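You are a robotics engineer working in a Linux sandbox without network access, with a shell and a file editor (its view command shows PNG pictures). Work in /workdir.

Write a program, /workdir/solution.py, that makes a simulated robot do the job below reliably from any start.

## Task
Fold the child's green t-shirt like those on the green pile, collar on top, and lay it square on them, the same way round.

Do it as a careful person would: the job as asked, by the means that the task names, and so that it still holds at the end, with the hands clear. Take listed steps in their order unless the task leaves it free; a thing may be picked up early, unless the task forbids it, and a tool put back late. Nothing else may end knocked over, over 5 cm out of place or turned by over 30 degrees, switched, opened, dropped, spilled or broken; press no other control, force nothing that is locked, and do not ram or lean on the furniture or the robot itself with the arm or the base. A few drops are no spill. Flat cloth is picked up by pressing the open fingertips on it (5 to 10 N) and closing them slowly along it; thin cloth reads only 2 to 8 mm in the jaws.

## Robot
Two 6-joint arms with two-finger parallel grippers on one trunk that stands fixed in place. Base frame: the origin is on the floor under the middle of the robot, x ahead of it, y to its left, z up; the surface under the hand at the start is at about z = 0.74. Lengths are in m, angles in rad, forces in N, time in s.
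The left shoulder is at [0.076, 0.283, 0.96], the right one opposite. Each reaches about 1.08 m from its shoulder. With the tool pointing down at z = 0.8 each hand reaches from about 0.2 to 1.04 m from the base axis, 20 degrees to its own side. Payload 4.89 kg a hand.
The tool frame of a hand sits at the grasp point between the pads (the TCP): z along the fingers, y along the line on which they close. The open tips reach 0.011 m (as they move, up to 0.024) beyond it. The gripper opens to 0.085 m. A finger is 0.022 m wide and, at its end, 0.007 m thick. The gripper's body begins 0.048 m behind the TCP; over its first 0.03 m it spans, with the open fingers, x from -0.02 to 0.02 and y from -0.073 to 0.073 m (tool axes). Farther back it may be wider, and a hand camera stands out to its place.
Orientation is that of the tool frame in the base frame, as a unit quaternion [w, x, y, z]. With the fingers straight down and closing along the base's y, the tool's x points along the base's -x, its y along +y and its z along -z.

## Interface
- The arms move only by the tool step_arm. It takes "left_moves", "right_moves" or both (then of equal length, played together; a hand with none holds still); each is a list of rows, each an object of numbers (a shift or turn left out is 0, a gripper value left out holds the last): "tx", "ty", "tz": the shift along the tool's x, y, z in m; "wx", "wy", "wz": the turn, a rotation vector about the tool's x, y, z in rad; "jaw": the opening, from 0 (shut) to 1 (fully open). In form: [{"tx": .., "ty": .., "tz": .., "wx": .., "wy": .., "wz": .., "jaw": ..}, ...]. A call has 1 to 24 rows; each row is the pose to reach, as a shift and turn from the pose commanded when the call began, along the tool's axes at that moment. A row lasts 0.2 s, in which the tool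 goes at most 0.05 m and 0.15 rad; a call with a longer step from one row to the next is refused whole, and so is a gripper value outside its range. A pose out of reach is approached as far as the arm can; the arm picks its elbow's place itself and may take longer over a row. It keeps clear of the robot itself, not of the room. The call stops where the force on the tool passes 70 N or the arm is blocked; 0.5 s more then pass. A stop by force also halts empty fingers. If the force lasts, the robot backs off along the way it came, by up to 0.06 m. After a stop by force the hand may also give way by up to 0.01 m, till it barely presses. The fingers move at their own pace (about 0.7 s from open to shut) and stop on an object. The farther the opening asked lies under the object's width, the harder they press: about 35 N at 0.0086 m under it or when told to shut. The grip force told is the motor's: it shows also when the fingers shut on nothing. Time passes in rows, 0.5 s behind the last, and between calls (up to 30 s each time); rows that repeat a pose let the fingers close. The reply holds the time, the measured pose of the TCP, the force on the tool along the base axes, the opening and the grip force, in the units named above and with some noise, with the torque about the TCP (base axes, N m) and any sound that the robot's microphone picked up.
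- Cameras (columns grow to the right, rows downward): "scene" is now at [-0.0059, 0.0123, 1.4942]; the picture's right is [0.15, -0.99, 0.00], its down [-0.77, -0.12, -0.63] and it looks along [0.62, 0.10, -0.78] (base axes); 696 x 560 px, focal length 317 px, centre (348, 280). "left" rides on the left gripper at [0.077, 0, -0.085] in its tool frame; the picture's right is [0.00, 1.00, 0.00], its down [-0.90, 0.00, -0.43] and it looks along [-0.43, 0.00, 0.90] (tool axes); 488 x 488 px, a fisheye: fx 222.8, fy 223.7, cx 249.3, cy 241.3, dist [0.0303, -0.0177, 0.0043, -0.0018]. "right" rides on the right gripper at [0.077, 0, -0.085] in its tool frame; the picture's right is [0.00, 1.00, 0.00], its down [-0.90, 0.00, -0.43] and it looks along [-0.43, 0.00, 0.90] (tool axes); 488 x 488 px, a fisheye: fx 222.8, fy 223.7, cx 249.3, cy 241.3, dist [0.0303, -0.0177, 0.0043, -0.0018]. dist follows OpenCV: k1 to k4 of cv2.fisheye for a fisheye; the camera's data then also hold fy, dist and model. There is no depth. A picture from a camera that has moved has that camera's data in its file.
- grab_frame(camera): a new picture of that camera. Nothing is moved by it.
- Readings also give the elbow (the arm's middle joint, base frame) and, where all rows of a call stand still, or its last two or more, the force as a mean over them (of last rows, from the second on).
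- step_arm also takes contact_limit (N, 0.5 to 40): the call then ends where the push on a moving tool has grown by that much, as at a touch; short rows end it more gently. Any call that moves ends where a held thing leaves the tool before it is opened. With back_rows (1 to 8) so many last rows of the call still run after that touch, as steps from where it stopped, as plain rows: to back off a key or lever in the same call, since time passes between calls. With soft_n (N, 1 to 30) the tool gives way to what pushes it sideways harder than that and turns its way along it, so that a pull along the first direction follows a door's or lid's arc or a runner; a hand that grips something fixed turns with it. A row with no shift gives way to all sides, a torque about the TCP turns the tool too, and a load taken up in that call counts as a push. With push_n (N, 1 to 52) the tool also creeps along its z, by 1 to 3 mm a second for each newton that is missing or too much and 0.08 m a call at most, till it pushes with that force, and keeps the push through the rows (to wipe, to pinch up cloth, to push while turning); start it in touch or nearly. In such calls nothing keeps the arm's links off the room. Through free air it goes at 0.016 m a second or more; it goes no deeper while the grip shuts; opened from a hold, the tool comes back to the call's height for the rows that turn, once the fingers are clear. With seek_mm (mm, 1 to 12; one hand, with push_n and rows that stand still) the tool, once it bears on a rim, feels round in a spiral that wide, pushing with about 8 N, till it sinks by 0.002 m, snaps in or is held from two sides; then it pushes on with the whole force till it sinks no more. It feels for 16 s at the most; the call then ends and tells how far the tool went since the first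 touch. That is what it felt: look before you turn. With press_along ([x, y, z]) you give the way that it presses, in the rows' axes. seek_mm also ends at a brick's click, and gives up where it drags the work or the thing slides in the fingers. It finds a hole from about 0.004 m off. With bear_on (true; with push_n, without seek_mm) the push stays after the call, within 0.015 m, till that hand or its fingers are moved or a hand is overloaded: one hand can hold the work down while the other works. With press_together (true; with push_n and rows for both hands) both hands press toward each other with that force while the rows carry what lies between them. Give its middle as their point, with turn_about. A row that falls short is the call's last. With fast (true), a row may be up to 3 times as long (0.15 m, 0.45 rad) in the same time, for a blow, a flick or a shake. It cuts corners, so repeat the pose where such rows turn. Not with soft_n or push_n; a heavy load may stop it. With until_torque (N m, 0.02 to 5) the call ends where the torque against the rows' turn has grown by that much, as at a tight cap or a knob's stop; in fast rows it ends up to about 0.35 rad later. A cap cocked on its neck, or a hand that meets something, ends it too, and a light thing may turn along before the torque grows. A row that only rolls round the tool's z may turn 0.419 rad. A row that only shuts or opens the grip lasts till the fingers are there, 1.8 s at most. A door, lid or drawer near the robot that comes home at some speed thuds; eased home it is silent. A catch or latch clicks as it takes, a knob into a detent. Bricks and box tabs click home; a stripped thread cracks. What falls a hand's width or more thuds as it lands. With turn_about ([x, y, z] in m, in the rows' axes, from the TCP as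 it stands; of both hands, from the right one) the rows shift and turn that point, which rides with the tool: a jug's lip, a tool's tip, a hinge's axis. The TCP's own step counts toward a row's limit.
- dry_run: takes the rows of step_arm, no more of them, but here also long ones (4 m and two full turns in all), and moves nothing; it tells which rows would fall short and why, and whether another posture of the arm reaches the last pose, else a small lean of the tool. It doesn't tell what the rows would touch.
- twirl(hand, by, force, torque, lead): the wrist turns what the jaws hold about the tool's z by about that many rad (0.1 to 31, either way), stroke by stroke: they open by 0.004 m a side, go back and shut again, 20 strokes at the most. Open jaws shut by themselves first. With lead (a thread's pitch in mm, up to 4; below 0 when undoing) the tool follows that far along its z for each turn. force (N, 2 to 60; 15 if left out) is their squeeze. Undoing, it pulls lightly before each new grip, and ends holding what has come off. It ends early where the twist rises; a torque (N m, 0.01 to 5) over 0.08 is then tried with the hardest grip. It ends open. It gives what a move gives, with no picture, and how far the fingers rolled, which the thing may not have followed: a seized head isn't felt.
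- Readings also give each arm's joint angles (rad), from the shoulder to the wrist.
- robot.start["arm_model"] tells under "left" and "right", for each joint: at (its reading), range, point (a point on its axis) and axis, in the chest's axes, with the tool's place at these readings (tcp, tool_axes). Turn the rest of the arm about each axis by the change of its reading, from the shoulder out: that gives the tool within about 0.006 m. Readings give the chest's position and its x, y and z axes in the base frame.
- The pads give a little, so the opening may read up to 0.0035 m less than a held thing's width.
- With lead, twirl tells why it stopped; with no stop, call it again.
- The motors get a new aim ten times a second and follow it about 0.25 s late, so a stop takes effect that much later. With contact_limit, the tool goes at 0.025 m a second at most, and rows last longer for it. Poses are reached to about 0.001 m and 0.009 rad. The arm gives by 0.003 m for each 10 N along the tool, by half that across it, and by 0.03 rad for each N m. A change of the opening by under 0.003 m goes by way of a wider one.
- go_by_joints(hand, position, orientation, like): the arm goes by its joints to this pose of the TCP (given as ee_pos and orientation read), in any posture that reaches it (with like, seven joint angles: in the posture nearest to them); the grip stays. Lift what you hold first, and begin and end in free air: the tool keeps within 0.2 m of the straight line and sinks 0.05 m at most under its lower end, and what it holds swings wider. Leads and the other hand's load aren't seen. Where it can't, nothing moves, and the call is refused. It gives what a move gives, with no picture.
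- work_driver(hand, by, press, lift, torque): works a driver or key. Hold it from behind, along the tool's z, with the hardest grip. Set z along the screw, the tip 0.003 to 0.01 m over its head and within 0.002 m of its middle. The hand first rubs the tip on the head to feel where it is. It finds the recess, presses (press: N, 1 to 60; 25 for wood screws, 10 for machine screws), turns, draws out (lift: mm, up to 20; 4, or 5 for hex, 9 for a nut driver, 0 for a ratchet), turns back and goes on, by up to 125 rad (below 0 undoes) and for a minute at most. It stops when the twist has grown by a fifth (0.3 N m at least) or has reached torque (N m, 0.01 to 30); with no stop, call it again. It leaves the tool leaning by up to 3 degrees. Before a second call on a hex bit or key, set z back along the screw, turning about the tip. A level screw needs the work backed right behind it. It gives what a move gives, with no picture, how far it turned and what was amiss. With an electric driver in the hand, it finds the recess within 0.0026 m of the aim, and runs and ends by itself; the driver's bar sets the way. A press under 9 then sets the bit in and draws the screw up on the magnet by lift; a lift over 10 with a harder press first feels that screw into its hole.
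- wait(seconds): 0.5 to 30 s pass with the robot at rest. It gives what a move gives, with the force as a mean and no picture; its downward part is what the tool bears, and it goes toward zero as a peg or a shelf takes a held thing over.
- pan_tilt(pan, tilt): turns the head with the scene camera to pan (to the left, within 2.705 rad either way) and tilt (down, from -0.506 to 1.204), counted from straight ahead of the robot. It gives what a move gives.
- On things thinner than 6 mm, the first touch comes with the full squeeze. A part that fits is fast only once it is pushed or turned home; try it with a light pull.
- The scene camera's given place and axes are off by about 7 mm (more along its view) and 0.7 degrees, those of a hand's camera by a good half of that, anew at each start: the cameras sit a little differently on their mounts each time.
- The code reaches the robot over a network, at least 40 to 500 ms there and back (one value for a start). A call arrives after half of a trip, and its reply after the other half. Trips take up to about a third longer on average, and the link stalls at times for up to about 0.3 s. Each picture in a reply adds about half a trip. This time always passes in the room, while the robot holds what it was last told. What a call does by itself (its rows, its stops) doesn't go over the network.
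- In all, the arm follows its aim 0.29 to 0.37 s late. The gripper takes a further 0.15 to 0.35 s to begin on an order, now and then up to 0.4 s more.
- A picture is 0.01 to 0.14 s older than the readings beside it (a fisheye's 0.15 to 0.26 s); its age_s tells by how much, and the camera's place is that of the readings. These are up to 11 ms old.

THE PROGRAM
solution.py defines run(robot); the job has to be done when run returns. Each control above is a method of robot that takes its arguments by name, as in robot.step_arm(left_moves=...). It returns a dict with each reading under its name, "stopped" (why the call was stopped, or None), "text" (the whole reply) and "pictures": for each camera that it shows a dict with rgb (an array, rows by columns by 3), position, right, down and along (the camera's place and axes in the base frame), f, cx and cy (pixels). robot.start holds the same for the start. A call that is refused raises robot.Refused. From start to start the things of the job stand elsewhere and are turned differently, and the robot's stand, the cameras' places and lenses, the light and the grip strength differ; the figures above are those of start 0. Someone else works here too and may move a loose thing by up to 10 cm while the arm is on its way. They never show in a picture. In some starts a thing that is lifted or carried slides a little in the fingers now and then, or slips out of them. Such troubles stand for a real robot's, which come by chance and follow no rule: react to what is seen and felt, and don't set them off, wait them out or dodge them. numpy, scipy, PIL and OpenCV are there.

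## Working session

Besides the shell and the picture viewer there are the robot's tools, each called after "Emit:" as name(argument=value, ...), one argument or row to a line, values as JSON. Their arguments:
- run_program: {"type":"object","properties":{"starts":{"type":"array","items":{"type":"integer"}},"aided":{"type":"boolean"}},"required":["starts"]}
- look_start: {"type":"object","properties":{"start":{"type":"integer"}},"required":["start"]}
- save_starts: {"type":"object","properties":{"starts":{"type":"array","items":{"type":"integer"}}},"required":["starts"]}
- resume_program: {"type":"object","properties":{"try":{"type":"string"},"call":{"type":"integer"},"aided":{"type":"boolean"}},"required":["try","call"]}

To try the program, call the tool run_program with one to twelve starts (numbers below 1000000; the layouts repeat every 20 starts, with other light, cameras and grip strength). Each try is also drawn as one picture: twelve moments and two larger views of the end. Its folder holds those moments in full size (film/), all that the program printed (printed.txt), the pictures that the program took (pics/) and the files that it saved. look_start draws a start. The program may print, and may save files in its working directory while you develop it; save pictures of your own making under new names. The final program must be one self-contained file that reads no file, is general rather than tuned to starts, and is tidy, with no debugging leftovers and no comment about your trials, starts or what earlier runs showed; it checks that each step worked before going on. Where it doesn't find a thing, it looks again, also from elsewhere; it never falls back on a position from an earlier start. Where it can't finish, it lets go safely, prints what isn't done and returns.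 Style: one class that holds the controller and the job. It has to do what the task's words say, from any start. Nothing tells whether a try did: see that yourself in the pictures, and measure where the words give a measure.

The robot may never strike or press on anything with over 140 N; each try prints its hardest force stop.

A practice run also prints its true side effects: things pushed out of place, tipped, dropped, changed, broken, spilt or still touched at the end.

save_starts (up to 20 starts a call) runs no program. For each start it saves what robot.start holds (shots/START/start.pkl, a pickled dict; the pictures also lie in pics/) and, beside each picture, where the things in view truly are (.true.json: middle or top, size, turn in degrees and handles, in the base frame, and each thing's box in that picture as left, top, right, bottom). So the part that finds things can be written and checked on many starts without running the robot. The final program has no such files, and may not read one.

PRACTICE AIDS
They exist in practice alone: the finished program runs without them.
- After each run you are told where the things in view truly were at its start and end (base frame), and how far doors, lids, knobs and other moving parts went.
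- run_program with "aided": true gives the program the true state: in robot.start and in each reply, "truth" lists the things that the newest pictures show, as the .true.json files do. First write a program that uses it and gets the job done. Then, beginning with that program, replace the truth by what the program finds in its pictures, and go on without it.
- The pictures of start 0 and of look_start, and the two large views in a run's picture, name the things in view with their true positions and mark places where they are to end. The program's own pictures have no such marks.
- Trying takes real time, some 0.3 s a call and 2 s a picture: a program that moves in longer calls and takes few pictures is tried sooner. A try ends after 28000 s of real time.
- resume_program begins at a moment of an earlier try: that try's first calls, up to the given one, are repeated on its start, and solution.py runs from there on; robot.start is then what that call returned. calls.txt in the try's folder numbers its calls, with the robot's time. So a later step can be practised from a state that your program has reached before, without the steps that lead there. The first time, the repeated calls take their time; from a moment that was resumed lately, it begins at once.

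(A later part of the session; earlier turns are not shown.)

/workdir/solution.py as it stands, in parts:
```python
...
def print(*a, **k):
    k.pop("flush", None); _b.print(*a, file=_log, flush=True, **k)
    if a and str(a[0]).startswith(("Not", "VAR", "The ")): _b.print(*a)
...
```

```bash
cd /workdir && cp solution.py solution_028.py && cp main.py solution.py && python -c "import solution; print('ok')" && ls runs | tail -5 && ls runs | sed 's/.*_//' | sort -n | uniq | tr '\n' ' ' && ls
```

```text
ok
028_start351
028_start352
028_start353
028_start355
028_start358
start0 start100 start101 start102 start103 start104 start106 start107 start108 start111 start112 start117 start118 start12 start120 start121 start122 start123 start124 start126 start127 start128 start131 start132 start137 start138 start140 start142 start144 start145 start147 start148 start151 start152 start155 start156 start158 start159 start160 start162 start164 start165 start166 start170 start171 start172 start173 start177 start178 start179 start200 start201 start202 start203 start204 start205 start206 start207 start208 start209 start210 start211 start212 start213 start214 start215 start216 start217 start218 start219 start222 start224 start227 start230 start240 start241 start242 start243 start244 start245 start246 start247 start248 start249 start250 start251 start252 start253 start254 start255 start256 start257 start258 start259 start260 start262 start266 start270 start281 start283 start284 start285 start287 start288 start289 start291 start294 start298 start302 start317 start320 start322 start323 start325 start327 start328 start331 start334 start336 start337 start338 start339 start341 start342 start346 start347 start349 start350 start351 start352 start353 start355 start358 start5 base.py
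cmpv.py
col.py
col2.npy
col2.py
col3.py
d284.py
dev.py
e1.py
e10.py
e11.py
e2.py
e3.py
e4.py
e5.py
e6.py
e7.py
e8.py
e8b.py
e9.py
ends.py
est.py
fin.py
gap.py
geo.py
hem.py
lib2.py
lib3.py
main.py
main_v1.py
main_v2.py
main_v3.py
main_v4.py
main_v5.py
met.py
mont.py
pics
replay.py
replay2.py
replay3.py
runs
shots
skew.py
solution.py
solution_028.py
start0
stats.py
strips.py
tmpl.py
tpile.py
tspot.py
tv.py
tvis.py
v.py
var.py
```

Emit:
run_program(
  starts=[400,401,402,403,404,405,406,407,408,409,410,411],
)

```text
start 400: the program ran to its end; ended at 131 s after 74 calls; force stops 0; side effects: none; picture: runs/029_start400/film.png
truly, at the start (base frame, m): green t-shirt middle [0.639, 0.088, 0.742], its own corners (two of the hem, then the upper outer ends) [[0.382, 0.212, 0.742], [0.44, -0.116, 0.742], [0.795, -0.141, 0.743], [0.708, 0.356, 0.743]], the middle of its top edge [0.839, 0.123, 0.742], 100% lying open; folded green t-shirt middle [0.5, -0.35, 0.771], turned -89.0 degrees; folded green t-shirt middle [0.51, -0.346, 0.75], turned -91.0 degrees; short divider middle [0.62, 0.648, 0.761], turned 0.0 degrees; divider holder middle [0.62, 0.67, 0.747], turned 0.0 degrees; long divider middle [0.62, 0.695, 0.761], turned 0.0 degrees
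truly, at the end (base frame, m): green t-shirt middle [0.496, -0.343, 0.8], its own corners (two of the hem, then the upper outer ends) [[0.602, -0.325, 0.787], [0.6, -0.351, 0.79], [0.517, -0.301, 0.799], [0.54, -0.394, 0.795]], the middle of its top edge [0.595, -0.331, 0.81], 23% lying open; folded green t-shirt middle [0.5, -0.35, 0.771], turned -89.0 degrees; folded green t-shirt middle [0.51, -0.346, 0.75], turned -91.0 degrees

start 401: the program ran to its end; ended at 116 s after 74 calls; force stops 0; side effects: none; picture: runs/029_start401/film.png
truly, at the start (base frame, m): green t-shirt middle [0.51, -0.017, 0.742], its own corners (two of the hem, then the upper outer ends) [[0.303, 0.18, 0.742], [0.258, -0.15, 0.742], [0.589, -0.282, 0.743], [0.658, 0.218, 0.743]], the middle of its top edge [0.711, -0.044, 0.742], 100% lying open; folded green t-shirt middle [0.4, -0.45, 0.771], turned -89.0 degrees; folded green t-shirt middle [0.41, -0.446, 0.75], turned -91.0 degrees
truly, at the end (base frame, m): green t-shirt middle [0.391, -0.449, 0.798], its own corners (two of the hem, then the upper outer ends) [[0.495, -0.429, 0.786], [0.502, -0.472, 0.787], [0.425, -0.42, 0.795], [0.417, -0.483, 0.79]], the middle of its top edge [0.493, -0.445, 0.795], 24% lying open; folded green t-shirt middle [0.4, -0.45, 0.771], turned -89.0 degrees; folded green t-shirt middle [0.41, -0.446, 0.75], turned -91.0 degrees

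start 402: the program ran to its end; ended at 141 s after 75 calls; force stops 0; side effects: none; picture: runs/029_start402/film.png
truly, at the start (base frame, m): green t-shirt middle [0.554, -0.041, 0.742], its own corners (two of the hem, then the upper outer ends) [[0.317, 0.118, 0.742], [0.329, -0.215, 0.742], [0.678, -0.289, 0.743], [0.66, 0.215, 0.743]], the middle of its top edge [0.757, -0.034, 0.742], 100% lying open; folded green t-shirt middle [0.4, -0.5, 0.771], turned -89.0 degrees; folded green t-shirt middle [0.41, -0.496, 0.75], turned -91.0 degrees; short divider middle [0.52, 0.498, 0.761], turned 0.0 degrees; divider holder middle [0.52, 0.52, 0.747], turned 0.0 degrees
truly, at the end (base frame, m): green t-shirt middle [0.4, -0.5, 0.798], its own corners (two of the hem, then the upper outer ends) [[0.498, -0.482, 0.793], [0.5, -0.519, 0.788], [0.435, -0.463, 0.803], [0.439, -0.544, 0.79]], the middle of its top edge [0.496, -0.496, 0.799], 23% lying open; folded green t-shirt middle [0.4, -0.5, 0.771], turned -89.0 degrees; folded green t-shirt middle [0.41, -0.496, 0.75], turned -91.0 degrees

start 403: the program ran to its end; ended at 113 s after 74 calls; force stops 0; side effects: none; picture: runs/029_start403/film.png
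truly, at the start (base frame, m): green t-shirt middle [0.547, 0.035, 0.742], its own corners (two of the hem, then the upper outer ends) [[0.325, 0.213, 0.742], [0.307, -0.119, 0.742], [0.648, -0.223, 0.743], [0.675, 0.28, 0.743]], the middle of its top edge [0.75, 0.024, 0.742], 100% lying open; folded green t-shirt middle [0.4, -0.4, 0.771], turned -89.0 degrees; folded green t-shirt middle [0.41, -0.396, 0.75], turned -91.0 degrees
truly, at the end (base frame, m): green t-shirt middle [0.392, -0.399, 0.798], its own corners (two of the hem, then the upper outer ends) [[0.498, -0.372, 0.786], [0.502, -0.412, 0.8], [0.421, -0.368, 0.796], [0.437, -0.452, 0.794]], the middle of its top edge [0.491, -0.394, 0.806], 24% lying open; folded green t-shirt middle [0.4, -0.4, 0.771], turned -89.0 degrees; folded green t-shirt middle [0.41, -0.396, 0.75], turned -91.0 degrees

start 404: the program ran to its end; ended at 120 s after 74 calls; force stops 0; side effects: none; picture: runs/029_start404/film.png
truly, at the start (base frame, m): green t-shirt middle [0.613, -0.026, 0.742], its own corners (two of the hem, then the upper outer ends) [[0.374, 0.129, 0.742], [0.39, -0.204, 0.742], [0.739, -0.273, 0.743], [0.716, 0.231, 0.743]], the middle of its top edge [0.816, -0.017, 0.742], 100% lying open; folded green t-shirt middle [0.45, -0.45, 0.771], turned -89.0 degrees; folded green t-shirt middle [0.46, -0.445, 0.75], turned -91.0 degrees
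truly, at the end (base frame, m): green t-shirt middle [0.441, -0.447, 0.799], its own corners (two of the hem, then the upper outer ends) [[0.547, -0.418, 0.783], [0.537, -0.471, 0.792], [0.475, -0.41, 0.799], [0.483, -0.484, 0.795]], the middle of its top edge [0.538, -0.442, 0.8], 22% lying open; folded green t-shirt middle [0.45, -0.45, 0.771], turned -89.0 degrees; folded green t-shirt middle [0.46, -0.445, 0.75], turned -91.0 degrees

start 405: the program ran to its end; ended at 118 s after 75 calls; force stops 0; side effects: none; picture: runs/029_start405/film.png
truly, at the start (base frame, m): green t-shirt middle [0.587, 0.008, 0.742], its own corners (two of the hem, then the upper outer ends) [[0.347, 0.163, 0.742], [0.364, -0.17, 0.742], [0.714, -0.238, 0.743], [0.689, 0.266, 0.743]], the middle of its top edge [0.79, 0.019, 0.742], 100% lying open; folded green t-shirt middle [0.5, -0.45, 0.771], turned -89.0 degrees; folded green t-shirt middle [0.51, -0.446, 0.75], turned -91.0 degrees; short divider middle [0.62, 0.548, 0.761], turned 0.0 degrees; divider holder middle [0.62, 0.57, 0.747], turned 0.0 degrees; long divider middle [0.62, 0.595, 0.761], turned 0.0 degrees
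truly, at the end (base frame, m): green t-shirt middle [0.501, -0.448, 0.8], its own corners (two of the hem, then the upper outer ends) [[0.6, -0.436, 0.785], [0.599, -0.467, 0.792], [0.547, -0.41, 0.802], [0.55, -0.481, 0.792]], the middle of its top edge [0.596, -0.45, 0.804], 23% lying open; folded green t-shirt middle [0.5, -0.45, 0.771], turned -89.0 degrees; folded green t-shirt middle [0.51, -0.446, 0.75], turned -91.0 degrees

start 406: the program ran to its end; ended at 130 s after 74 calls; force stops 0; side effects: none; picture: runs/029_start406/film.png
truly, at the start (base frame, m): green t-shirt middle [0.508, 0.068, 0.742], its own corners (two of the hem, then the upper outer ends) [[0.255, 0.199, 0.742], [0.305, -0.131, 0.742], [0.651, -0.163, 0.741], [0.585, 0.334, 0.742]], the middle of its top edge [0.709, 0.097, 0.742], 100% lying open; folded green t-shirt middle [0.4, -0.4, 0.771], turned -89.0 degrees; folded green t-shirt middle [0.41, -0.396, 0.75], turned -91.0 degrees
truly, at the end (base frame, m): green t-shirt middle [0.391, -0.398, 0.798], its own corners (two of the hem, then the upper outer ends) [[0.507, -0.378, 0.785], [0.497, -0.446, 0.791], [0.417, -0.36, 0.8], [0.435, -0.423, 0.788]], the middle of its top edge [0.494, -0.389, 0.807], 24% lying open; folded green t-shirt middle [0.4, -0.4, 0.771], turned -89.0 degrees; folded green t-shirt middle [0.41, -0.396, 0.75], turned -91.0 degrees

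start 407: the program ran to its end; ended at 128 s after 76 calls; force stops 0; side effects: none; picture: runs/029_start407/film.png
truly, at the start (base frame, m): green t-shirt middle [0.609, 0.144, 0.742], its own corners (two of the hem, then the upper outer ends) [[0.398, 0.336, 0.742], [0.36, 0.005, 0.742], [0.694, -0.119, 0.743], [0.752, 0.382, 0.743]], the middle of its top edge [0.811, 0.121, 0.742], 100% lying open; folded green t-shirt middle [0.45, -0.3, 0.771], turned -89.0 degrees; folded green t-shirt middle [0.46, -0.296, 0.75], turned -91.0 degrees; short divider middle [0.57, 0.698, 0.761], turned 0.0 degrees; divider holder middle [0.57, 0.72, 0.747], turned 0.0 degrees
truly, at the end (base frame, m): green t-shirt middle [0.441, -0.301, 0.8], its own corners (two of the hem, then the upper outer ends) [[0.544, -0.261, 0.787], [0.543, -0.308, 0.787], [0.466, -0.297, 0.807], [0.463, -0.383, 0.79]], the middle of its top edge [0.539, -0.291, 0.798], 21% lying open; folded green t-shirt middle [0.45, -0.3, 0.771], turned -89.0 degrees; folded green t-shirt middle [0.46, -0.296, 0.75], turned -91.0 degrees

start 408: the program ran to its end; ended at 127 s after 74 calls; force stops 0; side effects: none; picture: runs/029_start408/film.png
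truly, at the start (base frame, m): green t-shirt middle [0.53, 0.006, 0.742], its own corners (two of the hem, then the upper outer ends) [[0.303, 0.178, 0.742], [0.295, -0.155, 0.742], [0.639, -0.249, 0.743], [0.651, 0.255, 0.743]], the middle of its top edge [0.733, 0.001, 0.742], 100% lying open; folded green t-shirt middle [0.45, -0.4, 0.771], turned -89.0 degrees; folded green t-shirt middle [0.46, -0.396, 0.75], turned -91.0 degrees; short divider middle [0.57, 0.598, 0.761], turned 0.0 degrees; divider holder middle [0.57, 0.62, 0.747], turned 0.0 degrees
truly, at the end (base frame, m): green t-shirt middle [0.447, -0.397, 0.8], its own corners (two of the hem, then the upper outer ends) [[0.552, -0.384, 0.788], [0.527, -0.436, 0.794], [0.475, -0.364, 0.801], [0.488, -0.435, 0.805]], the middle of its top edge [0.542, -0.395, 0.801], 22% lying open; folded green t-shirt middle [0.45, -0.4, 0.771], turned -89.0 degrees; folded green t-shirt middle [0.46, -0.396, 0.75], turned -91.0 degrees

start 409: the program ran to its end; ended at 116 s after 74 calls; force stops 0; side effects: none; picture: runs/029_start409/film.png
truly, at the start (base frame, m): green t-shirt middle [0.535, -0.001, 0.742], its own corners (two of the hem, then the upper outer ends) [[0.33, 0.197, 0.742], [0.282, -0.132, 0.742], [0.612, -0.267, 0.743], [0.685, 0.232, 0.743]], the middle of its top edge [0.736, -0.03, 0.742], 100% lying open; folded green t-shirt middle [0.4, -0.45, 0.771], turned -89.0 degrees; folded green t-shirt middle [0.41, -0.446, 0.75], turned -91.0 degrees
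truly, at the end (base frame, m): green t-shirt middle [0.393, -0.448, 0.798], its own corners (two of the hem, then the upper outer ends) [[0.501, -0.423, 0.785], [0.494, -0.465, 0.788], [0.423, -0.413, 0.799], [0.444, -0.502, 0.8]], the middle of its top edge [0.492, -0.441, 0.803], 22% lying open; folded green t-shirt middle [0.4, -0.45, 0.771], turned -89.0 degrees; folded green t-shirt middle [0.41, -0.446, 0.75], turned -91.0 degrees

start 410: the program ran to its end; ended at 125 s after 74 calls; force stops 0; side effects: none; picture: runs/029_start410/film.png
truly, at the start (base frame, m): green t-shirt middle [0.642, 0.077, 0.742], its own corners (two of the hem, then the upper outer ends) [[0.385, 0.2, 0.742], [0.444, -0.128, 0.742], [0.8, -0.151, 0.743], [0.71, 0.346, 0.743]], the middle of its top edge [0.842, 0.113, 0.742], 100% lying open; folded green t-shirt middle [0.5, -0.35, 0.771], turned -89.0 degrees; folded green t-shirt middle [0.51, -0.346, 0.75], turned -91.0 degrees; short divider middle [0.62, 0.648, 0.761], turned 0.0 degrees; divider holder middle [0.62, 0.67, 0.747], turned 0.0 degrees; long divider middle [0.62, 0.695, 0.761], turned 0.0 degrees
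truly, at the end (base frame, m): green t-shirt middle [0.494, -0.349, 0.8], its own corners (two of the hem, then the upper outer ends) [[0.601, -0.294, 0.787], [0.604, -0.372, 0.789], [0.52, -0.333, 0.805], [0.506, -0.422, 0.799]], the middle of its top edge [0.595, -0.346, 0.798], 22% lying open; folded green t-shirt middle [0.5, -0.35, 0.771], turned -89.0 degrees; folded green t-shirt middle [0.51, -0.346, 0.75], turned -91.0 degrees

start 411: the program ran to its end; ended at 114 s after 74 calls; force stops 0; side effects: none; picture: runs/029_start411/film.png
truly, at the start (base frame, m): green t-shirt middle [0.473, 0.063, 0.742], its own corners (two of the hem, then the upper outer ends) [[0.279, 0.272, 0.742], [0.213, -0.054, 0.742], [0.535, -0.207, 0.743], [0.636, 0.287, 0.743]], the middle of its top edge [0.672, 0.023, 0.742], 100% lying open; folded green t-shirt middle [0.35, -0.4, 0.771], turned -89.0 degrees; folded green t-shirt middle [0.36, -0.396, 0.75], turned -91.0 degrees; short divider middle [0.47, 0.598, 0.761], turned 0.0 degrees
truly, at the end (base frame, m): green t-shirt middle [0.345, -0.398, 0.798], its own corners (two of the hem, then the upper outer ends) [[0.45, -0.379, 0.788], [0.444, -0.41, 0.788], [0.411, -0.391, 0.798], [0.398, -0.416, 0.794]], the middle of its top edge [0.437, -0.392, 0.797], 24% lying open; folded green t-shirt middle [0.35, -0.4, 0.771], turned -89.0 degrees; folded green t-shirt middle [0.36, -0.396, 0.75], turned -91.0 degrees
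```

```bash
cd /workdir && cat fin.py | head -60; python fin.py pics/f029.png 029; python met.py 029; wc -c runs/029*/printed.txt; ls runs/029_start400 runs/029_start400/film
```

```text
# usage: fin.py out runprefix [index from the end]  - last right-hand picture of each try, laid flat around the true pile
import sys, glob, re, json, geo, cv2, numpy as np
from PIL import Image
out = sys.argv[1]; ims = []
dirs = [d for p in sys.argv[2].split(',') for d in sorted(glob.glob(f'runs/{p}*'))]
for d in dirs:
    n = int(d.split('start')[1]) % 20
    t = json.load(open(f'shots/{n}/pics/000_scene.true.json')); t = t if isinstance(t, list) else t['things']
    c = [x['centre'] for x in t if x['name'].startswith('folded') and x['centre'][2] > 0.76][0]
    f = sorted(glob.glob(d + '/pics/*_right.png'))[-int(sys.argv[3]) if len(sys.argv) > 3 else -1]
    r = 0.0008; h = 0.16
    im = geo.top(geo.load(f), 0.795, c[0] - h, c[0] + h, c[1] - h, c[1] + h, r).copy()[:400, :400]
    im = (255 * (im / 255.) ** 0.75).astype('u1')
    cv2.rectangle(im, (int((h - 0.0945) / r), int((h - 0.1145) / r)), (int((h + 0.0945) / r), int((h + 0.1145) / r)), (0, 0, 255), 1)
    cv2.putText(im, d[5:], (4, 14), 0, 0.5, (255, 255, 255)); ims.append(im)
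while len(ims) % 4: ims.append(np.zeros_like(ims[0]))
Image.fromarray(np.vstack([np.hstack(ims[i:i + 4]) for i in range(0, len(ims), 4)])).save(out)
029_start400 size 0.224 x 0.186 ratio 1.01 1.00 area 0.98 off +0.009 +0.002 yaw +5
029_start401 size 0.220 x 0.188 ratio 1.00 1.01 area 0.98 off +0.004 +0.001 yaw -1
029_start402 size 0.214 x 0.192 ratio 1.00 1.07 area 1.00 off +0.006 +0.000 yaw +2
029_start403 size 0.226 x 0.192 ratio 1.03 1.03 area 1.00 off +0.005 +0.003 yaw +2
029_start404 size 0.208 x 0.188 ratio 0.95 1.02 area 0.97 off +0.001 +0.008 yaw +0
029_start405 size 0.218 x 0.194 ratio 1.01 1.07 area 1.00 off +0.007 +0.000 yaw -4
029_start406 size 0.224 x 0.194 ratio 1.02 1.04 area 0.99 off +0.002 +0.004 yaw -2
029_start407 size 0.208 x 0.180 ratio 0.97 1.00 area 0.92 off +0.001 -0.002 yaw +4
029_start408 size 0.216 x 0.182 ratio 1.00 1.00 area 0.95 off +0.006 +0.004 yaw -2
029_start409 size 0.214 x 0.190 ratio 0.98 1.03 area 0.96 off +0.004 +0.005 yaw -0
029_start410 size 0.214 x 0.176 ratio 1.01 0.99 area 0.96 off +0.007 +0.001 yaw -1
029_start411 size 0.212 x 0.210 ratio 0.97 1.15 area 1.01 off +0.003 +0.006 yaw +0
0 runs/029_start400/printed.txt
0 runs/029_start401/printed.txt
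0 runs/029_start402/printed.txt
0 runs/029_start403/printed.txt
0 runs/029_start404/printed.txt
0 runs/029_start405/printed.txt
0 runs/029_start406/printed.txt
0 runs/029_start407/printed.txt
0 runs/029_start408/printed.txt
0 runs/029_start409/printed.txt
0 runs/029_start410/printed.txt
0 runs/029_start411/printed.txt
0 total
runs/029_start400:
calls.txt
film
film.png
pics
printed.txt
solution.py

runs/029_start400/film:
00_0s.png
01_12s.png
02_17s.png
03_28s.png
04_40s.png
05_53s.png
06_60s.png
07_73s.png
08_88s.png
09_110s.png
10_118s.png
11_131s.png
```

View /workdir/pics/f029.png

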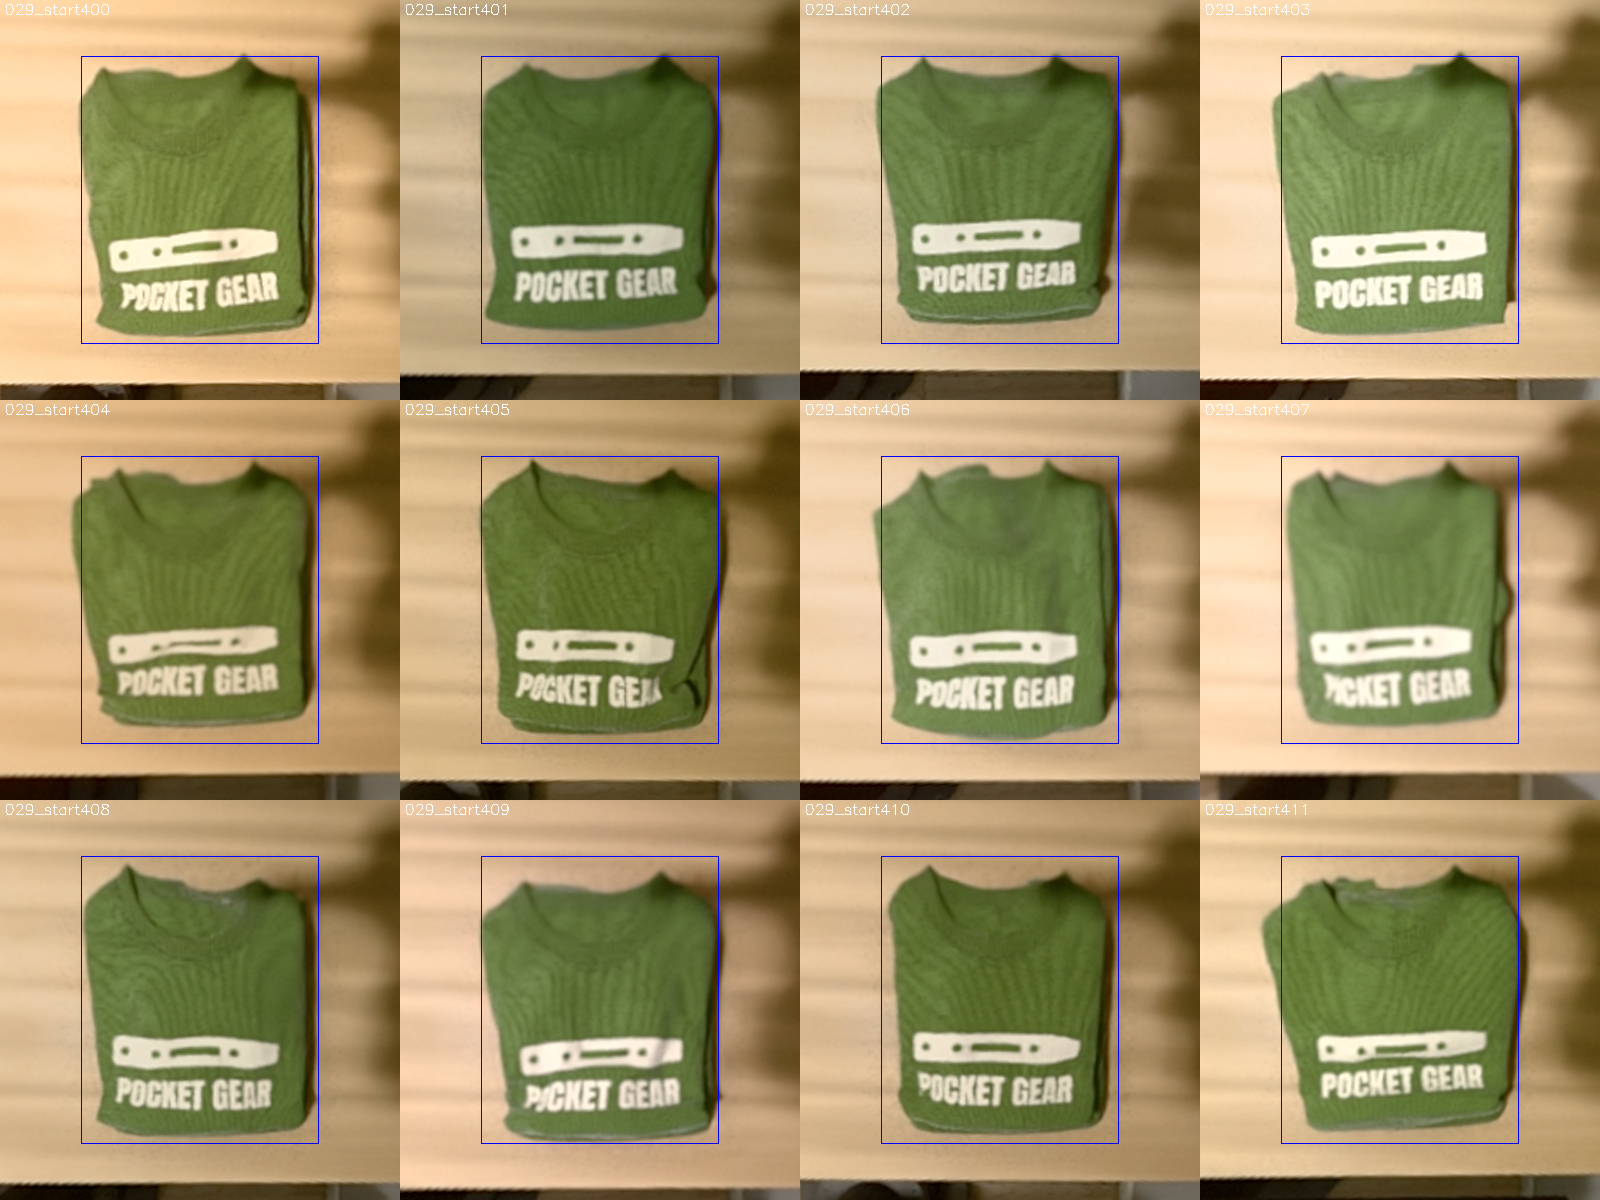

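View /workdir/runs/029_start411/film.png

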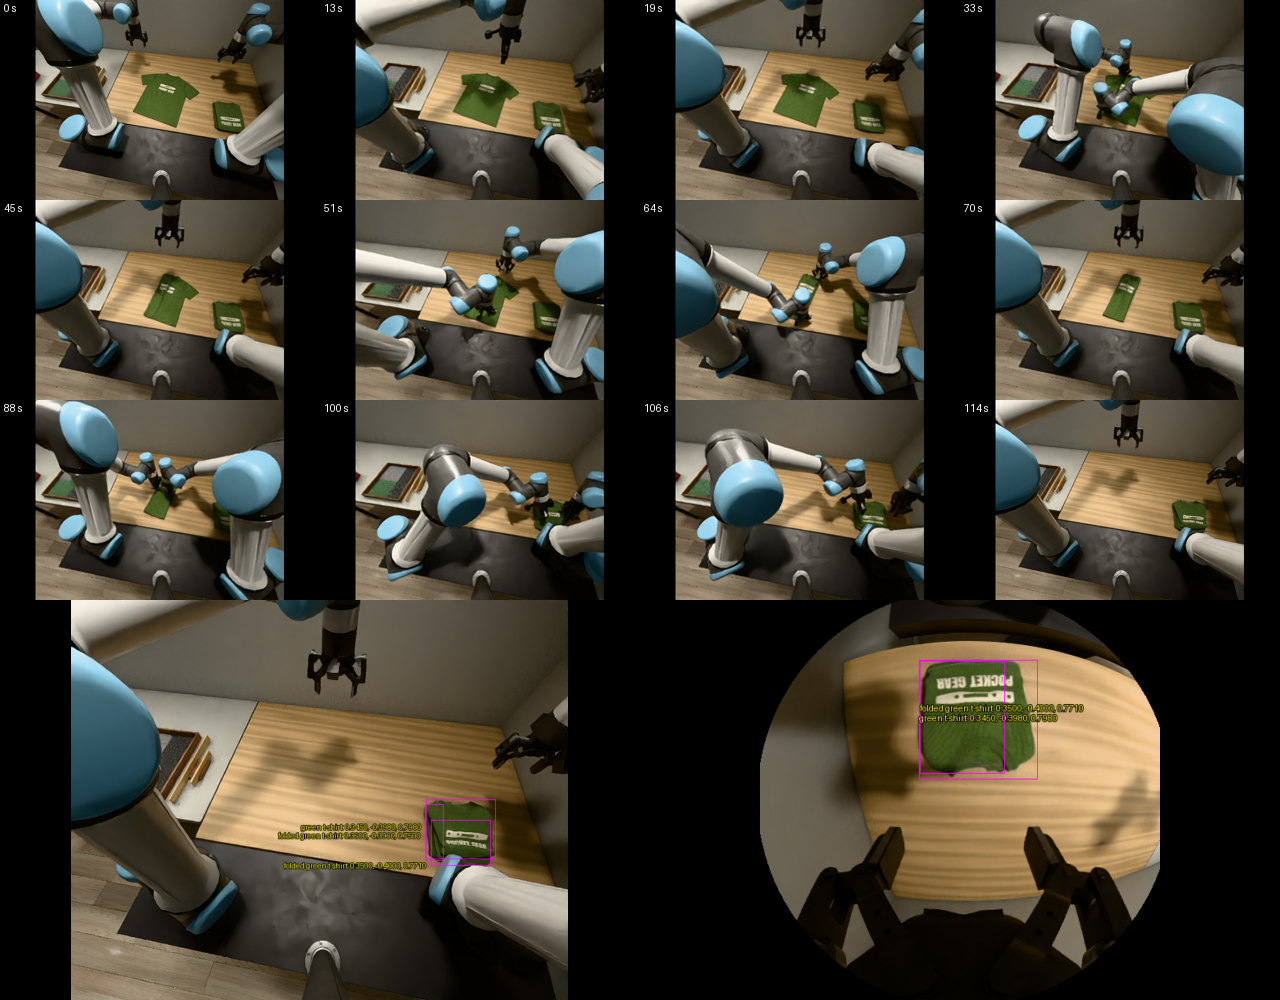

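Emit:
run_program(
  starts=[412,413,414,415,416,417,418,419,431,444,467,482],
)

```text
start 412: the program ran to its end; ended at 116 s after 74 calls; force stops 0; side effects: none; picture: runs/030_start412/film.png
truly, at the start (base frame, m): green t-shirt middle [0.458, 0.01, 0.742], its own corners (two of the hem, then the upper outer ends) [[0.219, 0.166, 0.742], [0.235, -0.167, 0.742], [0.585, -0.236, 0.743], [0.561, 0.268, 0.743]], the middle of its top edge [0.661, 0.02, 0.742], 100% lying open; folded green t-shirt middle [0.35, -0.45, 0.771], turned -89.0 degrees; folded green t-shirt middle [0.36, -0.446, 0.75], turned -91.0 degrees
truly, at the end (base frame, m): green t-shirt middle [0.343, -0.447, 0.797], its own corners (two of the hem, then the upper outer ends) [[0.447, -0.43, 0.791], [0.446, -0.463, 0.788], [0.377, -0.415, 0.795], [0.382, -0.492, 0.798]], the middle of its top edge [0.44, -0.438, 0.8], 22% lying open; folded green t-shirt middle [0.35, -0.45, 0.771], turned -89.0 degrees; folded green t-shirt middle [0.36, -0.446, 0.75], turned -91.0 degrees

start 413: the program ran to its end; ended at 121 s after 74 calls; force stops 0; side effects: none; picture: runs/030_start413/film.png
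truly, at the start (base frame, m): green t-shirt middle [0.515, -0.014, 0.742], its own corners (two of the hem, then the upper outer ends) [[0.3, 0.174, 0.742], [0.269, -0.158, 0.742], [0.606, -0.276, 0.743], [0.653, 0.227, 0.743]], the middle of its top edge [0.717, -0.033, 0.742], 100% lying open; folded green t-shirt middle [0.4, -0.45, 0.771], turned -89.0 degrees; folded green t-shirt middle [0.41, -0.446, 0.75], turned -91.0 degrees
truly, at the end (base frame, m): green t-shirt middle [0.397, -0.441, 0.8], its own corners (two of the hem, then the upper outer ends) [[0.494, -0.404, 0.789], [0.502, -0.472, 0.797], [0.413, -0.404, 0.808], [0.449, -0.472, 0.813]], the middle of its top edge [0.49, -0.448, 0.821], 23% lying open; folded green t-shirt middle [0.4, -0.45, 0.771], turned -89.0 degrees; folded green t-shirt middle [0.41, -0.446, 0.75], turned -91.0 degrees

start 414: the program ran to its end; ended at 134 s after 74 calls; force stops 0; side effects: none; picture: runs/030_start414/film.png
truly, at the start (base frame, m): green t-shirt middle [0.599, 0.085, 0.742], its own corners (two of the hem, then the upper outer ends) [[0.362, 0.244, 0.742], [0.373, -0.088, 0.742], [0.722, -0.163, 0.743], [0.706, 0.341, 0.743]], the middle of its top edge [0.802, 0.092, 0.742], 100% lying open; folded green t-shirt middle [0.5, -0.35, 0.771], turned -89.0 degrees; folded green t-shirt middle [0.51, -0.346, 0.75], turned -91.0 degrees
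truly, at the end (base frame, m): green t-shirt middle [0.494, -0.348, 0.798], its own corners (two of the hem, then the upper outer ends) [[0.589, -0.328, 0.783], [0.604, -0.367, 0.787], [0.518, -0.315, 0.796], [0.534, -0.401, 0.792]], the middle of its top edge [0.593, -0.339, 0.804], 23% lying open; folded green t-shirt middle [0.5, -0.35, 0.771], turned -89.0 degrees; folded green t-shirt middle [0.51, -0.346, 0.75], turned -91.0 degrees

start 415: the program ran to its end; ended at 115 s after 74 calls; force stops 0; side effects: none; picture: runs/030_start415/film.png
truly, at the start (base frame, m): green t-shirt middle [0.531, 0.01, 0.742], its own corners (two of the hem, then the upper outer ends) [[0.298, 0.175, 0.742], [0.301, -0.158, 0.742], [0.648, -0.241, 0.743], [0.644, 0.263, 0.743]], the middle of its top edge [0.734, 0.012, 0.742], 100% lying open; folded green t-shirt middle [0.35, -0.4, 0.771], turned -89.0 degrees; folded green t-shirt middle [0.36, -0.396, 0.75], turned -91.0 degrees
truly, at the end (base frame, m): green t-shirt middle [0.351, -0.395, 0.8], its own corners (two of the hem, then the upper outer ends) [[0.447, -0.367, 0.784], [0.444, -0.412, 0.79], [0.387, -0.378, 0.804], [0.378, -0.442, 0.803]], the middle of its top edge [0.446, -0.391, 0.804], 22% lying open; folded green t-shirt middle [0.35, -0.4, 0.771], turned -89.0 degrees; folded green t-shirt middle [0.36, -0.396, 0.75], turned -91.0 degrees

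start 416: the program ran to its end; ended at 135 s after 74 calls; force stops 0; side effects: none; picture: runs/030_start416/film.png
truly, at the start (base frame, m): green t-shirt middle [0.511, 0.04, 0.742], its own corners (two of the hem, then the upper outer ends) [[0.263, 0.181, 0.742], [0.299, -0.15, 0.742], [0.652, -0.199, 0.743], [0.598, 0.303, 0.743]], the middle of its top edge [0.713, 0.061, 0.742], 100% lying open; folded green t-shirt middle [0.4, -0.4, 0.771], turned -89.0 degrees; short divider middle [0.52, 0.598, 0.761], turned 0.0 degrees; folded green t-shirt middle [0.41, -0.396, 0.75], turned -91.0 degrees; divider holder middle [0.52, 0.62, 0.747], turned 0.0 degrees; long divider middle [0.52, 0.645, 0.761], turned 0.0 degrees
truly, at the end (base frame, m): green t-shirt middle [0.396, -0.396, 0.799], its own corners (two of the hem, then the upper outer ends) [[0.505, -0.365, 0.783], [0.497, -0.418, 0.794], [0.423, -0.363, 0.797], [0.424, -0.431, 0.791]], the middle of its top edge [0.49, -0.39, 0.801], 23% lying open; folded green t-shirt middle [0.4, -0.4, 0.771], turned -89.0 degrees; folded green t-shirt middle [0.41, -0.396, 0.75], turned -91.0 degrees

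start 417: the program ran to its end; ended at 131 s after 78 calls; force stops 0; side effects: none; picture: runs/030_start417/film.png
truly, at the start (base frame, m): green t-shirt middle [0.641, 0.063, 0.742], its own corners (two of the hem, then the upper outer ends) [[0.447, 0.271, 0.742], [0.381, -0.055, 0.742], [0.704, -0.207, 0.743], [0.803, 0.288, 0.743]], the middle of its top edge [0.84, 0.023, 0.742], 100% lying open; folded green t-shirt middle [0.5, -0.4, 0.771], turned -89.0 degrees; folded green t-shirt middle [0.51, -0.396, 0.75], turned -91.0 degrees; short divider middle [0.62, 0.598, 0.761], turned 0.0 degrees; divider holder middle [0.62, 0.62, 0.747], turned 0.0 degrees; long divider middle [0.62, 0.645, 0.761], turned 0.0 degrees
truly, at the end (base frame, m): green t-shirt middle [0.499, -0.399, 0.797], its own corners (two of the hem, then the upper outer ends) [[0.6, -0.372, 0.784], [0.622, -0.438, 0.788], [0.527, -0.363, 0.795], [0.543, -0.437, 0.794]], the middle of its top edge [0.595, -0.396, 0.807], 24% lying open; folded green t-shirt middle [0.5, -0.4, 0.771], turned -89.0 degrees; folded green t-shirt middle [0.51, -0.396, 0.75], turned -91.0 degrees

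start 418: the program ran to its end; ended at 119 s after 75 calls; force stops 0; side effects: none; picture: runs/030_start418/film.png
truly, at the start (base frame, m): green t-shirt middle [0.5, -0.074, 0.742], its own corners (two of the hem, then the upper outer ends) [[0.272, 0.096, 0.742], [0.266, -0.237, 0.742], [0.61, -0.328, 0.743], [0.619, 0.176, 0.743]], the middle of its top edge [0.703, -0.078, 0.742], 100% lying open; folded green t-shirt middle [0.4, -0.5, 0.771], turned -89.0 degrees; folded green t-shirt middle [0.41, -0.496, 0.75], turned -91.0 degrees
truly, at the end (base frame, m): green t-shirt middle [0.402, -0.504, 0.797], its own corners (two of the hem, then the upper outer ends) [[0.514, -0.49, 0.784], [0.513, -0.522, 0.8], [0.427, -0.486, 0.797], [0.417, -0.58, 0.794]], the middle of its top edge [0.497, -0.492, 0.808], 23% lying open; folded green t-shirt middle [0.4, -0.5, 0.771], turned -89.0 degrees; folded green t-shirt middle [0.41, -0.496, 0.75], turned -91.0 degrees

start 419: the program ran to its end; ended at 118 s after 74 calls; force stops 0; side effects: none; picture: runs/030_start419/film.png
truly, at the start (base frame, m): green t-shirt middle [0.509, 0.007, 0.742], its own corners (two of the hem, then the upper outer ends) [[0.277, 0.172, 0.742], [0.279, -0.161, 0.742], [0.625, -0.245, 0.743], [0.623, 0.26, 0.743]], the middle of its top edge [0.712, 0.008, 0.742], 100% lying open; folded green t-shirt middle [0.35, -0.4, 0.771], turned -89.0 degrees; folded green t-shirt middle [0.36, -0.396, 0.75], turned -91.0 degrees; short divider middle [0.47, 0.598, 0.761], turned 0.0 degrees; divider holder middle [0.47, 0.62, 0.747], turned 0.0 degrees; long divider middle [0.47, 0.645, 0.761], turned 0.0 degrees
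truly, at the end (base frame, m): green t-shirt middle [0.339, -0.4, 0.797], its own corners (two of the hem, then the upper outer ends) [[0.45, -0.368, 0.786], [0.454, -0.425, 0.792], [0.364, -0.377, 0.795], [0.36, -0.469, 0.797]], the middle of its top edge [0.44, -0.394, 0.803], 23% lying open; folded green t-shirt middle [0.35, -0.4, 0.771], turned -89.0 degrees; folded green t-shirt middle [0.36, -0.396, 0.75], turned -91.0 degrees

start 431: the program ran to its end; ended at 132 s after 74 calls; force stops 0; side effects: none; picture: runs/030_start431/film.png
truly, at the start (base frame, m): green t-shirt middle [0.473, 0.063, 0.742], its own corners (two of the hem, then the upper outer ends) [[0.279, 0.272, 0.742], [0.213, -0.054, 0.742], [0.535, -0.207, 0.743], [0.636, 0.287, 0.743]], the middle of its top edge [0.672, 0.023, 0.742], 100% lying open; folded green t-shirt middle [0.35, -0.4, 0.771], turned -89.0 degrees; folded green t-shirt middle [0.36, -0.396, 0.75], turned -91.0 degrees; short divider middle [0.47, 0.598, 0.761], turned 0.0 degrees; divider holder middle [0.47, 0.62, 0.747], turned 0.0 degrees; long divider middle [0.47, 0.645, 0.761], turned 0.0 degrees
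truly, at the end (base frame, m): green t-shirt middle [0.344, -0.395, 0.799], its own corners (two of the hem, then the upper outer ends) [[0.465, -0.326, 0.779], [0.447, -0.45, 0.79], [0.371, -0.375, 0.797], [0.375, -0.446, 0.801]], the middle of its top edge [0.434, -0.397, 0.791], 23% lying open; folded green t-shirt middle [0.35, -0.4, 0.771], turned -89.0 degrees; folded green t-shirt middle [0.36, -0.396, 0.75], turned -91.0 degrees

start 444: the program ran to its end; ended at 127 s after 74 calls; force stops 0; side effects: none; picture: runs/030_start444/film.png
truly, at the start (base frame, m): green t-shirt middle [0.613, -0.026, 0.742], its own corners (two of the hem, then the upper outer ends) [[0.374, 0.129, 0.742], [0.39, -0.204, 0.742], [0.739, -0.273, 0.743], [0.716, 0.231, 0.743]], the middle of its top edge [0.816, -0.017, 0.742], 100% lying open; folded green t-shirt middle [0.45, -0.45, 0.771], turned -89.0 degrees; folded green t-shirt middle [0.46, -0.445, 0.75], turned -91.0 degrees; short divider middle [0.57, 0.548, 0.761], turned 0.0 degrees; divider holder middle [0.57, 0.57, 0.747], turned 0.0 degrees; long divider middle [0.57, 0.595, 0.761], turned 0.0 degrees
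truly, at the end (base frame, m): green t-shirt middle [0.447, -0.45, 0.799], its own corners (two of the hem, then the upper outer ends) [[0.552, -0.428, 0.783], [0.55, -0.483, 0.788], [0.482, -0.438, 0.798], [0.481, -0.512, 0.798]], the middle of its top edge [0.543, -0.444, 0.805], 22% lying open; folded green t-shirt middle [0.45, -0.45, 0.771], turned -89.0 degrees; folded green t-shirt middle [0.46, -0.445, 0.75], turned -91.0 degrees

start 467: the program ran to its end; ended at 114 s after 76 calls; force stops 0; side effects: none; picture: runs/030_start467/film.png
truly, at the start (base frame, m): green t-shirt middle [0.609, 0.144, 0.742], its own corners (two of the hem, then the upper outer ends) [[0.398, 0.336, 0.742], [0.36, 0.005, 0.742], [0.694, -0.119, 0.743], [0.752, 0.382, 0.743]], the middle of its top edge [0.811, 0.121, 0.742], 100% lying open; folded green t-shirt middle [0.45, -0.3, 0.771], turned -89.0 degrees; folded green t-shirt middle [0.46, -0.296, 0.75], turned -91.0 degrees; short divider middle [0.57, 0.698, 0.761], turned 0.0 degrees; divider holder middle [0.57, 0.72, 0.747], turned 0.0 degrees; long divider middle [0.57, 0.745, 0.761], turned 0.0 degrees
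truly, at the end (base frame, m): green t-shirt middle [0.444, -0.305, 0.798], its own corners (two of the hem, then the upper outer ends) [[0.55, -0.293, 0.785], [0.541, -0.313, 0.795], [0.485, -0.275, 0.799], [0.485, -0.329, 0.795]], the middle of its top edge [0.545, -0.292, 0.801], 24% lying open; folded green t-shirt middle [0.45, -0.3, 0.771], turned -89.0 degrees; folded green t-shirt middle [0.46, -0.296, 0.75], turned -91.0 degrees

start 482: the program ran to its end; ended at 112 s after 75 calls; force stops 0; side effects: none; picture: runs/030_start482/film.png
truly, at the start (base frame, m): green t-shirt middle [0.554, -0.041, 0.742], its own corners (two of the hem, then the upper outer ends) [[0.317, 0.118, 0.742], [0.329, -0.215, 0.742], [0.678, -0.289, 0.743], [0.66, 0.215, 0.743]], the middle of its top edge [0.757, -0.034, 0.742], 100% lying open; folded green t-shirt middle [0.4, -0.5, 0.771], turned -89.0 degrees; folded green t-shirt middle [0.41, -0.496, 0.75], turned -91.0 degrees
truly, at the end (base frame, m): green t-shirt middle [0.409, -0.495, 0.797], its own corners (two of the hem, then the upper outer ends) [[0.518, -0.46, 0.783], [0.511, -0.511, 0.787], [0.431, -0.456, 0.795], [0.45, -0.551, 0.799]], the middle of its top edge [0.501, -0.488, 0.813], 24% lying open; folded green t-shirt middle [0.4, -0.5, 0.771], turned -89.0 degrees; folded green t-shirt middle [0.41, -0.496, 0.75], turned -91.0 degrees
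```

```bash
cd /workdir && cmp main.py solution.py && echo same; python fin.py pics/f030.png 030; python met.py 030; wc -c runs/030*/printed.txt
```

```text
same
030_start412 size 0.212 x 0.180 ratio 0.98 0.99 area 0.94 off +0.002 +0.005 yaw +0
030_start413 size 0.212 x 0.192 ratio 0.98 1.07 area 1.00 off +0.002 +0.012 yaw +1
030_start414 size 0.216 x 0.186 ratio 1.00 1.02 area 0.97 off +0.004 +0.004 yaw +1
030_start415 size 0.214 x 0.182 ratio 1.01 1.02 area 0.96 off +0.007 +0.006 yaw +0
030_start416 size 0.220 x 0.188 ratio 1.03 1.04 area 0.98 off +0.007 +0.004 yaw -2
030_start417 size 0.228 x 0.192 ratio 1.06 1.05 area 1.01 off +0.012 +0.001 yaw -0
030_start418 size 0.232 x 0.174 ratio 1.07 0.96 area 1.01 off +0.014 -0.002 yaw +0
030_start419 size 0.220 x 0.190 ratio 0.99 1.01 area 0.99 off -0.001 -0.001 yaw -2
030_start431 size 0.212 x 0.190 ratio 0.98 1.06 area 0.97 off +0.004 +0.003 yaw +0
030_start444 size 0.214 x 0.172 ratio 1.01 0.98 area 0.96 off +0.007 +0.002 yaw -2
030_start467 size 0.220 x 0.192 ratio 1.01 1.04 area 1.00 off +0.005 -0.004 yaw +2
030_start482 size 0.226 x 0.190 ratio 1.06 1.06 area 1.04 off +0.012 +0.009 yaw +3
0 runs/030_start412/printed.txt
0 runs/030_start413/printed.txt
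0 runs/030_start414/printed.txt
0 runs/030_start415/printed.txt
0 runs/030_start416/printed.txt
0 runs/030_start417/printed.txt
0 runs/030_start418/printed.txt
0 runs/030_start419/printed.txt
0 runs/030_start431/printed.txt
0 runs/030_start444/printed.txt
0 runs/030_start467/printed.txt
0 runs/030_start482/printed.txt
0 total
```

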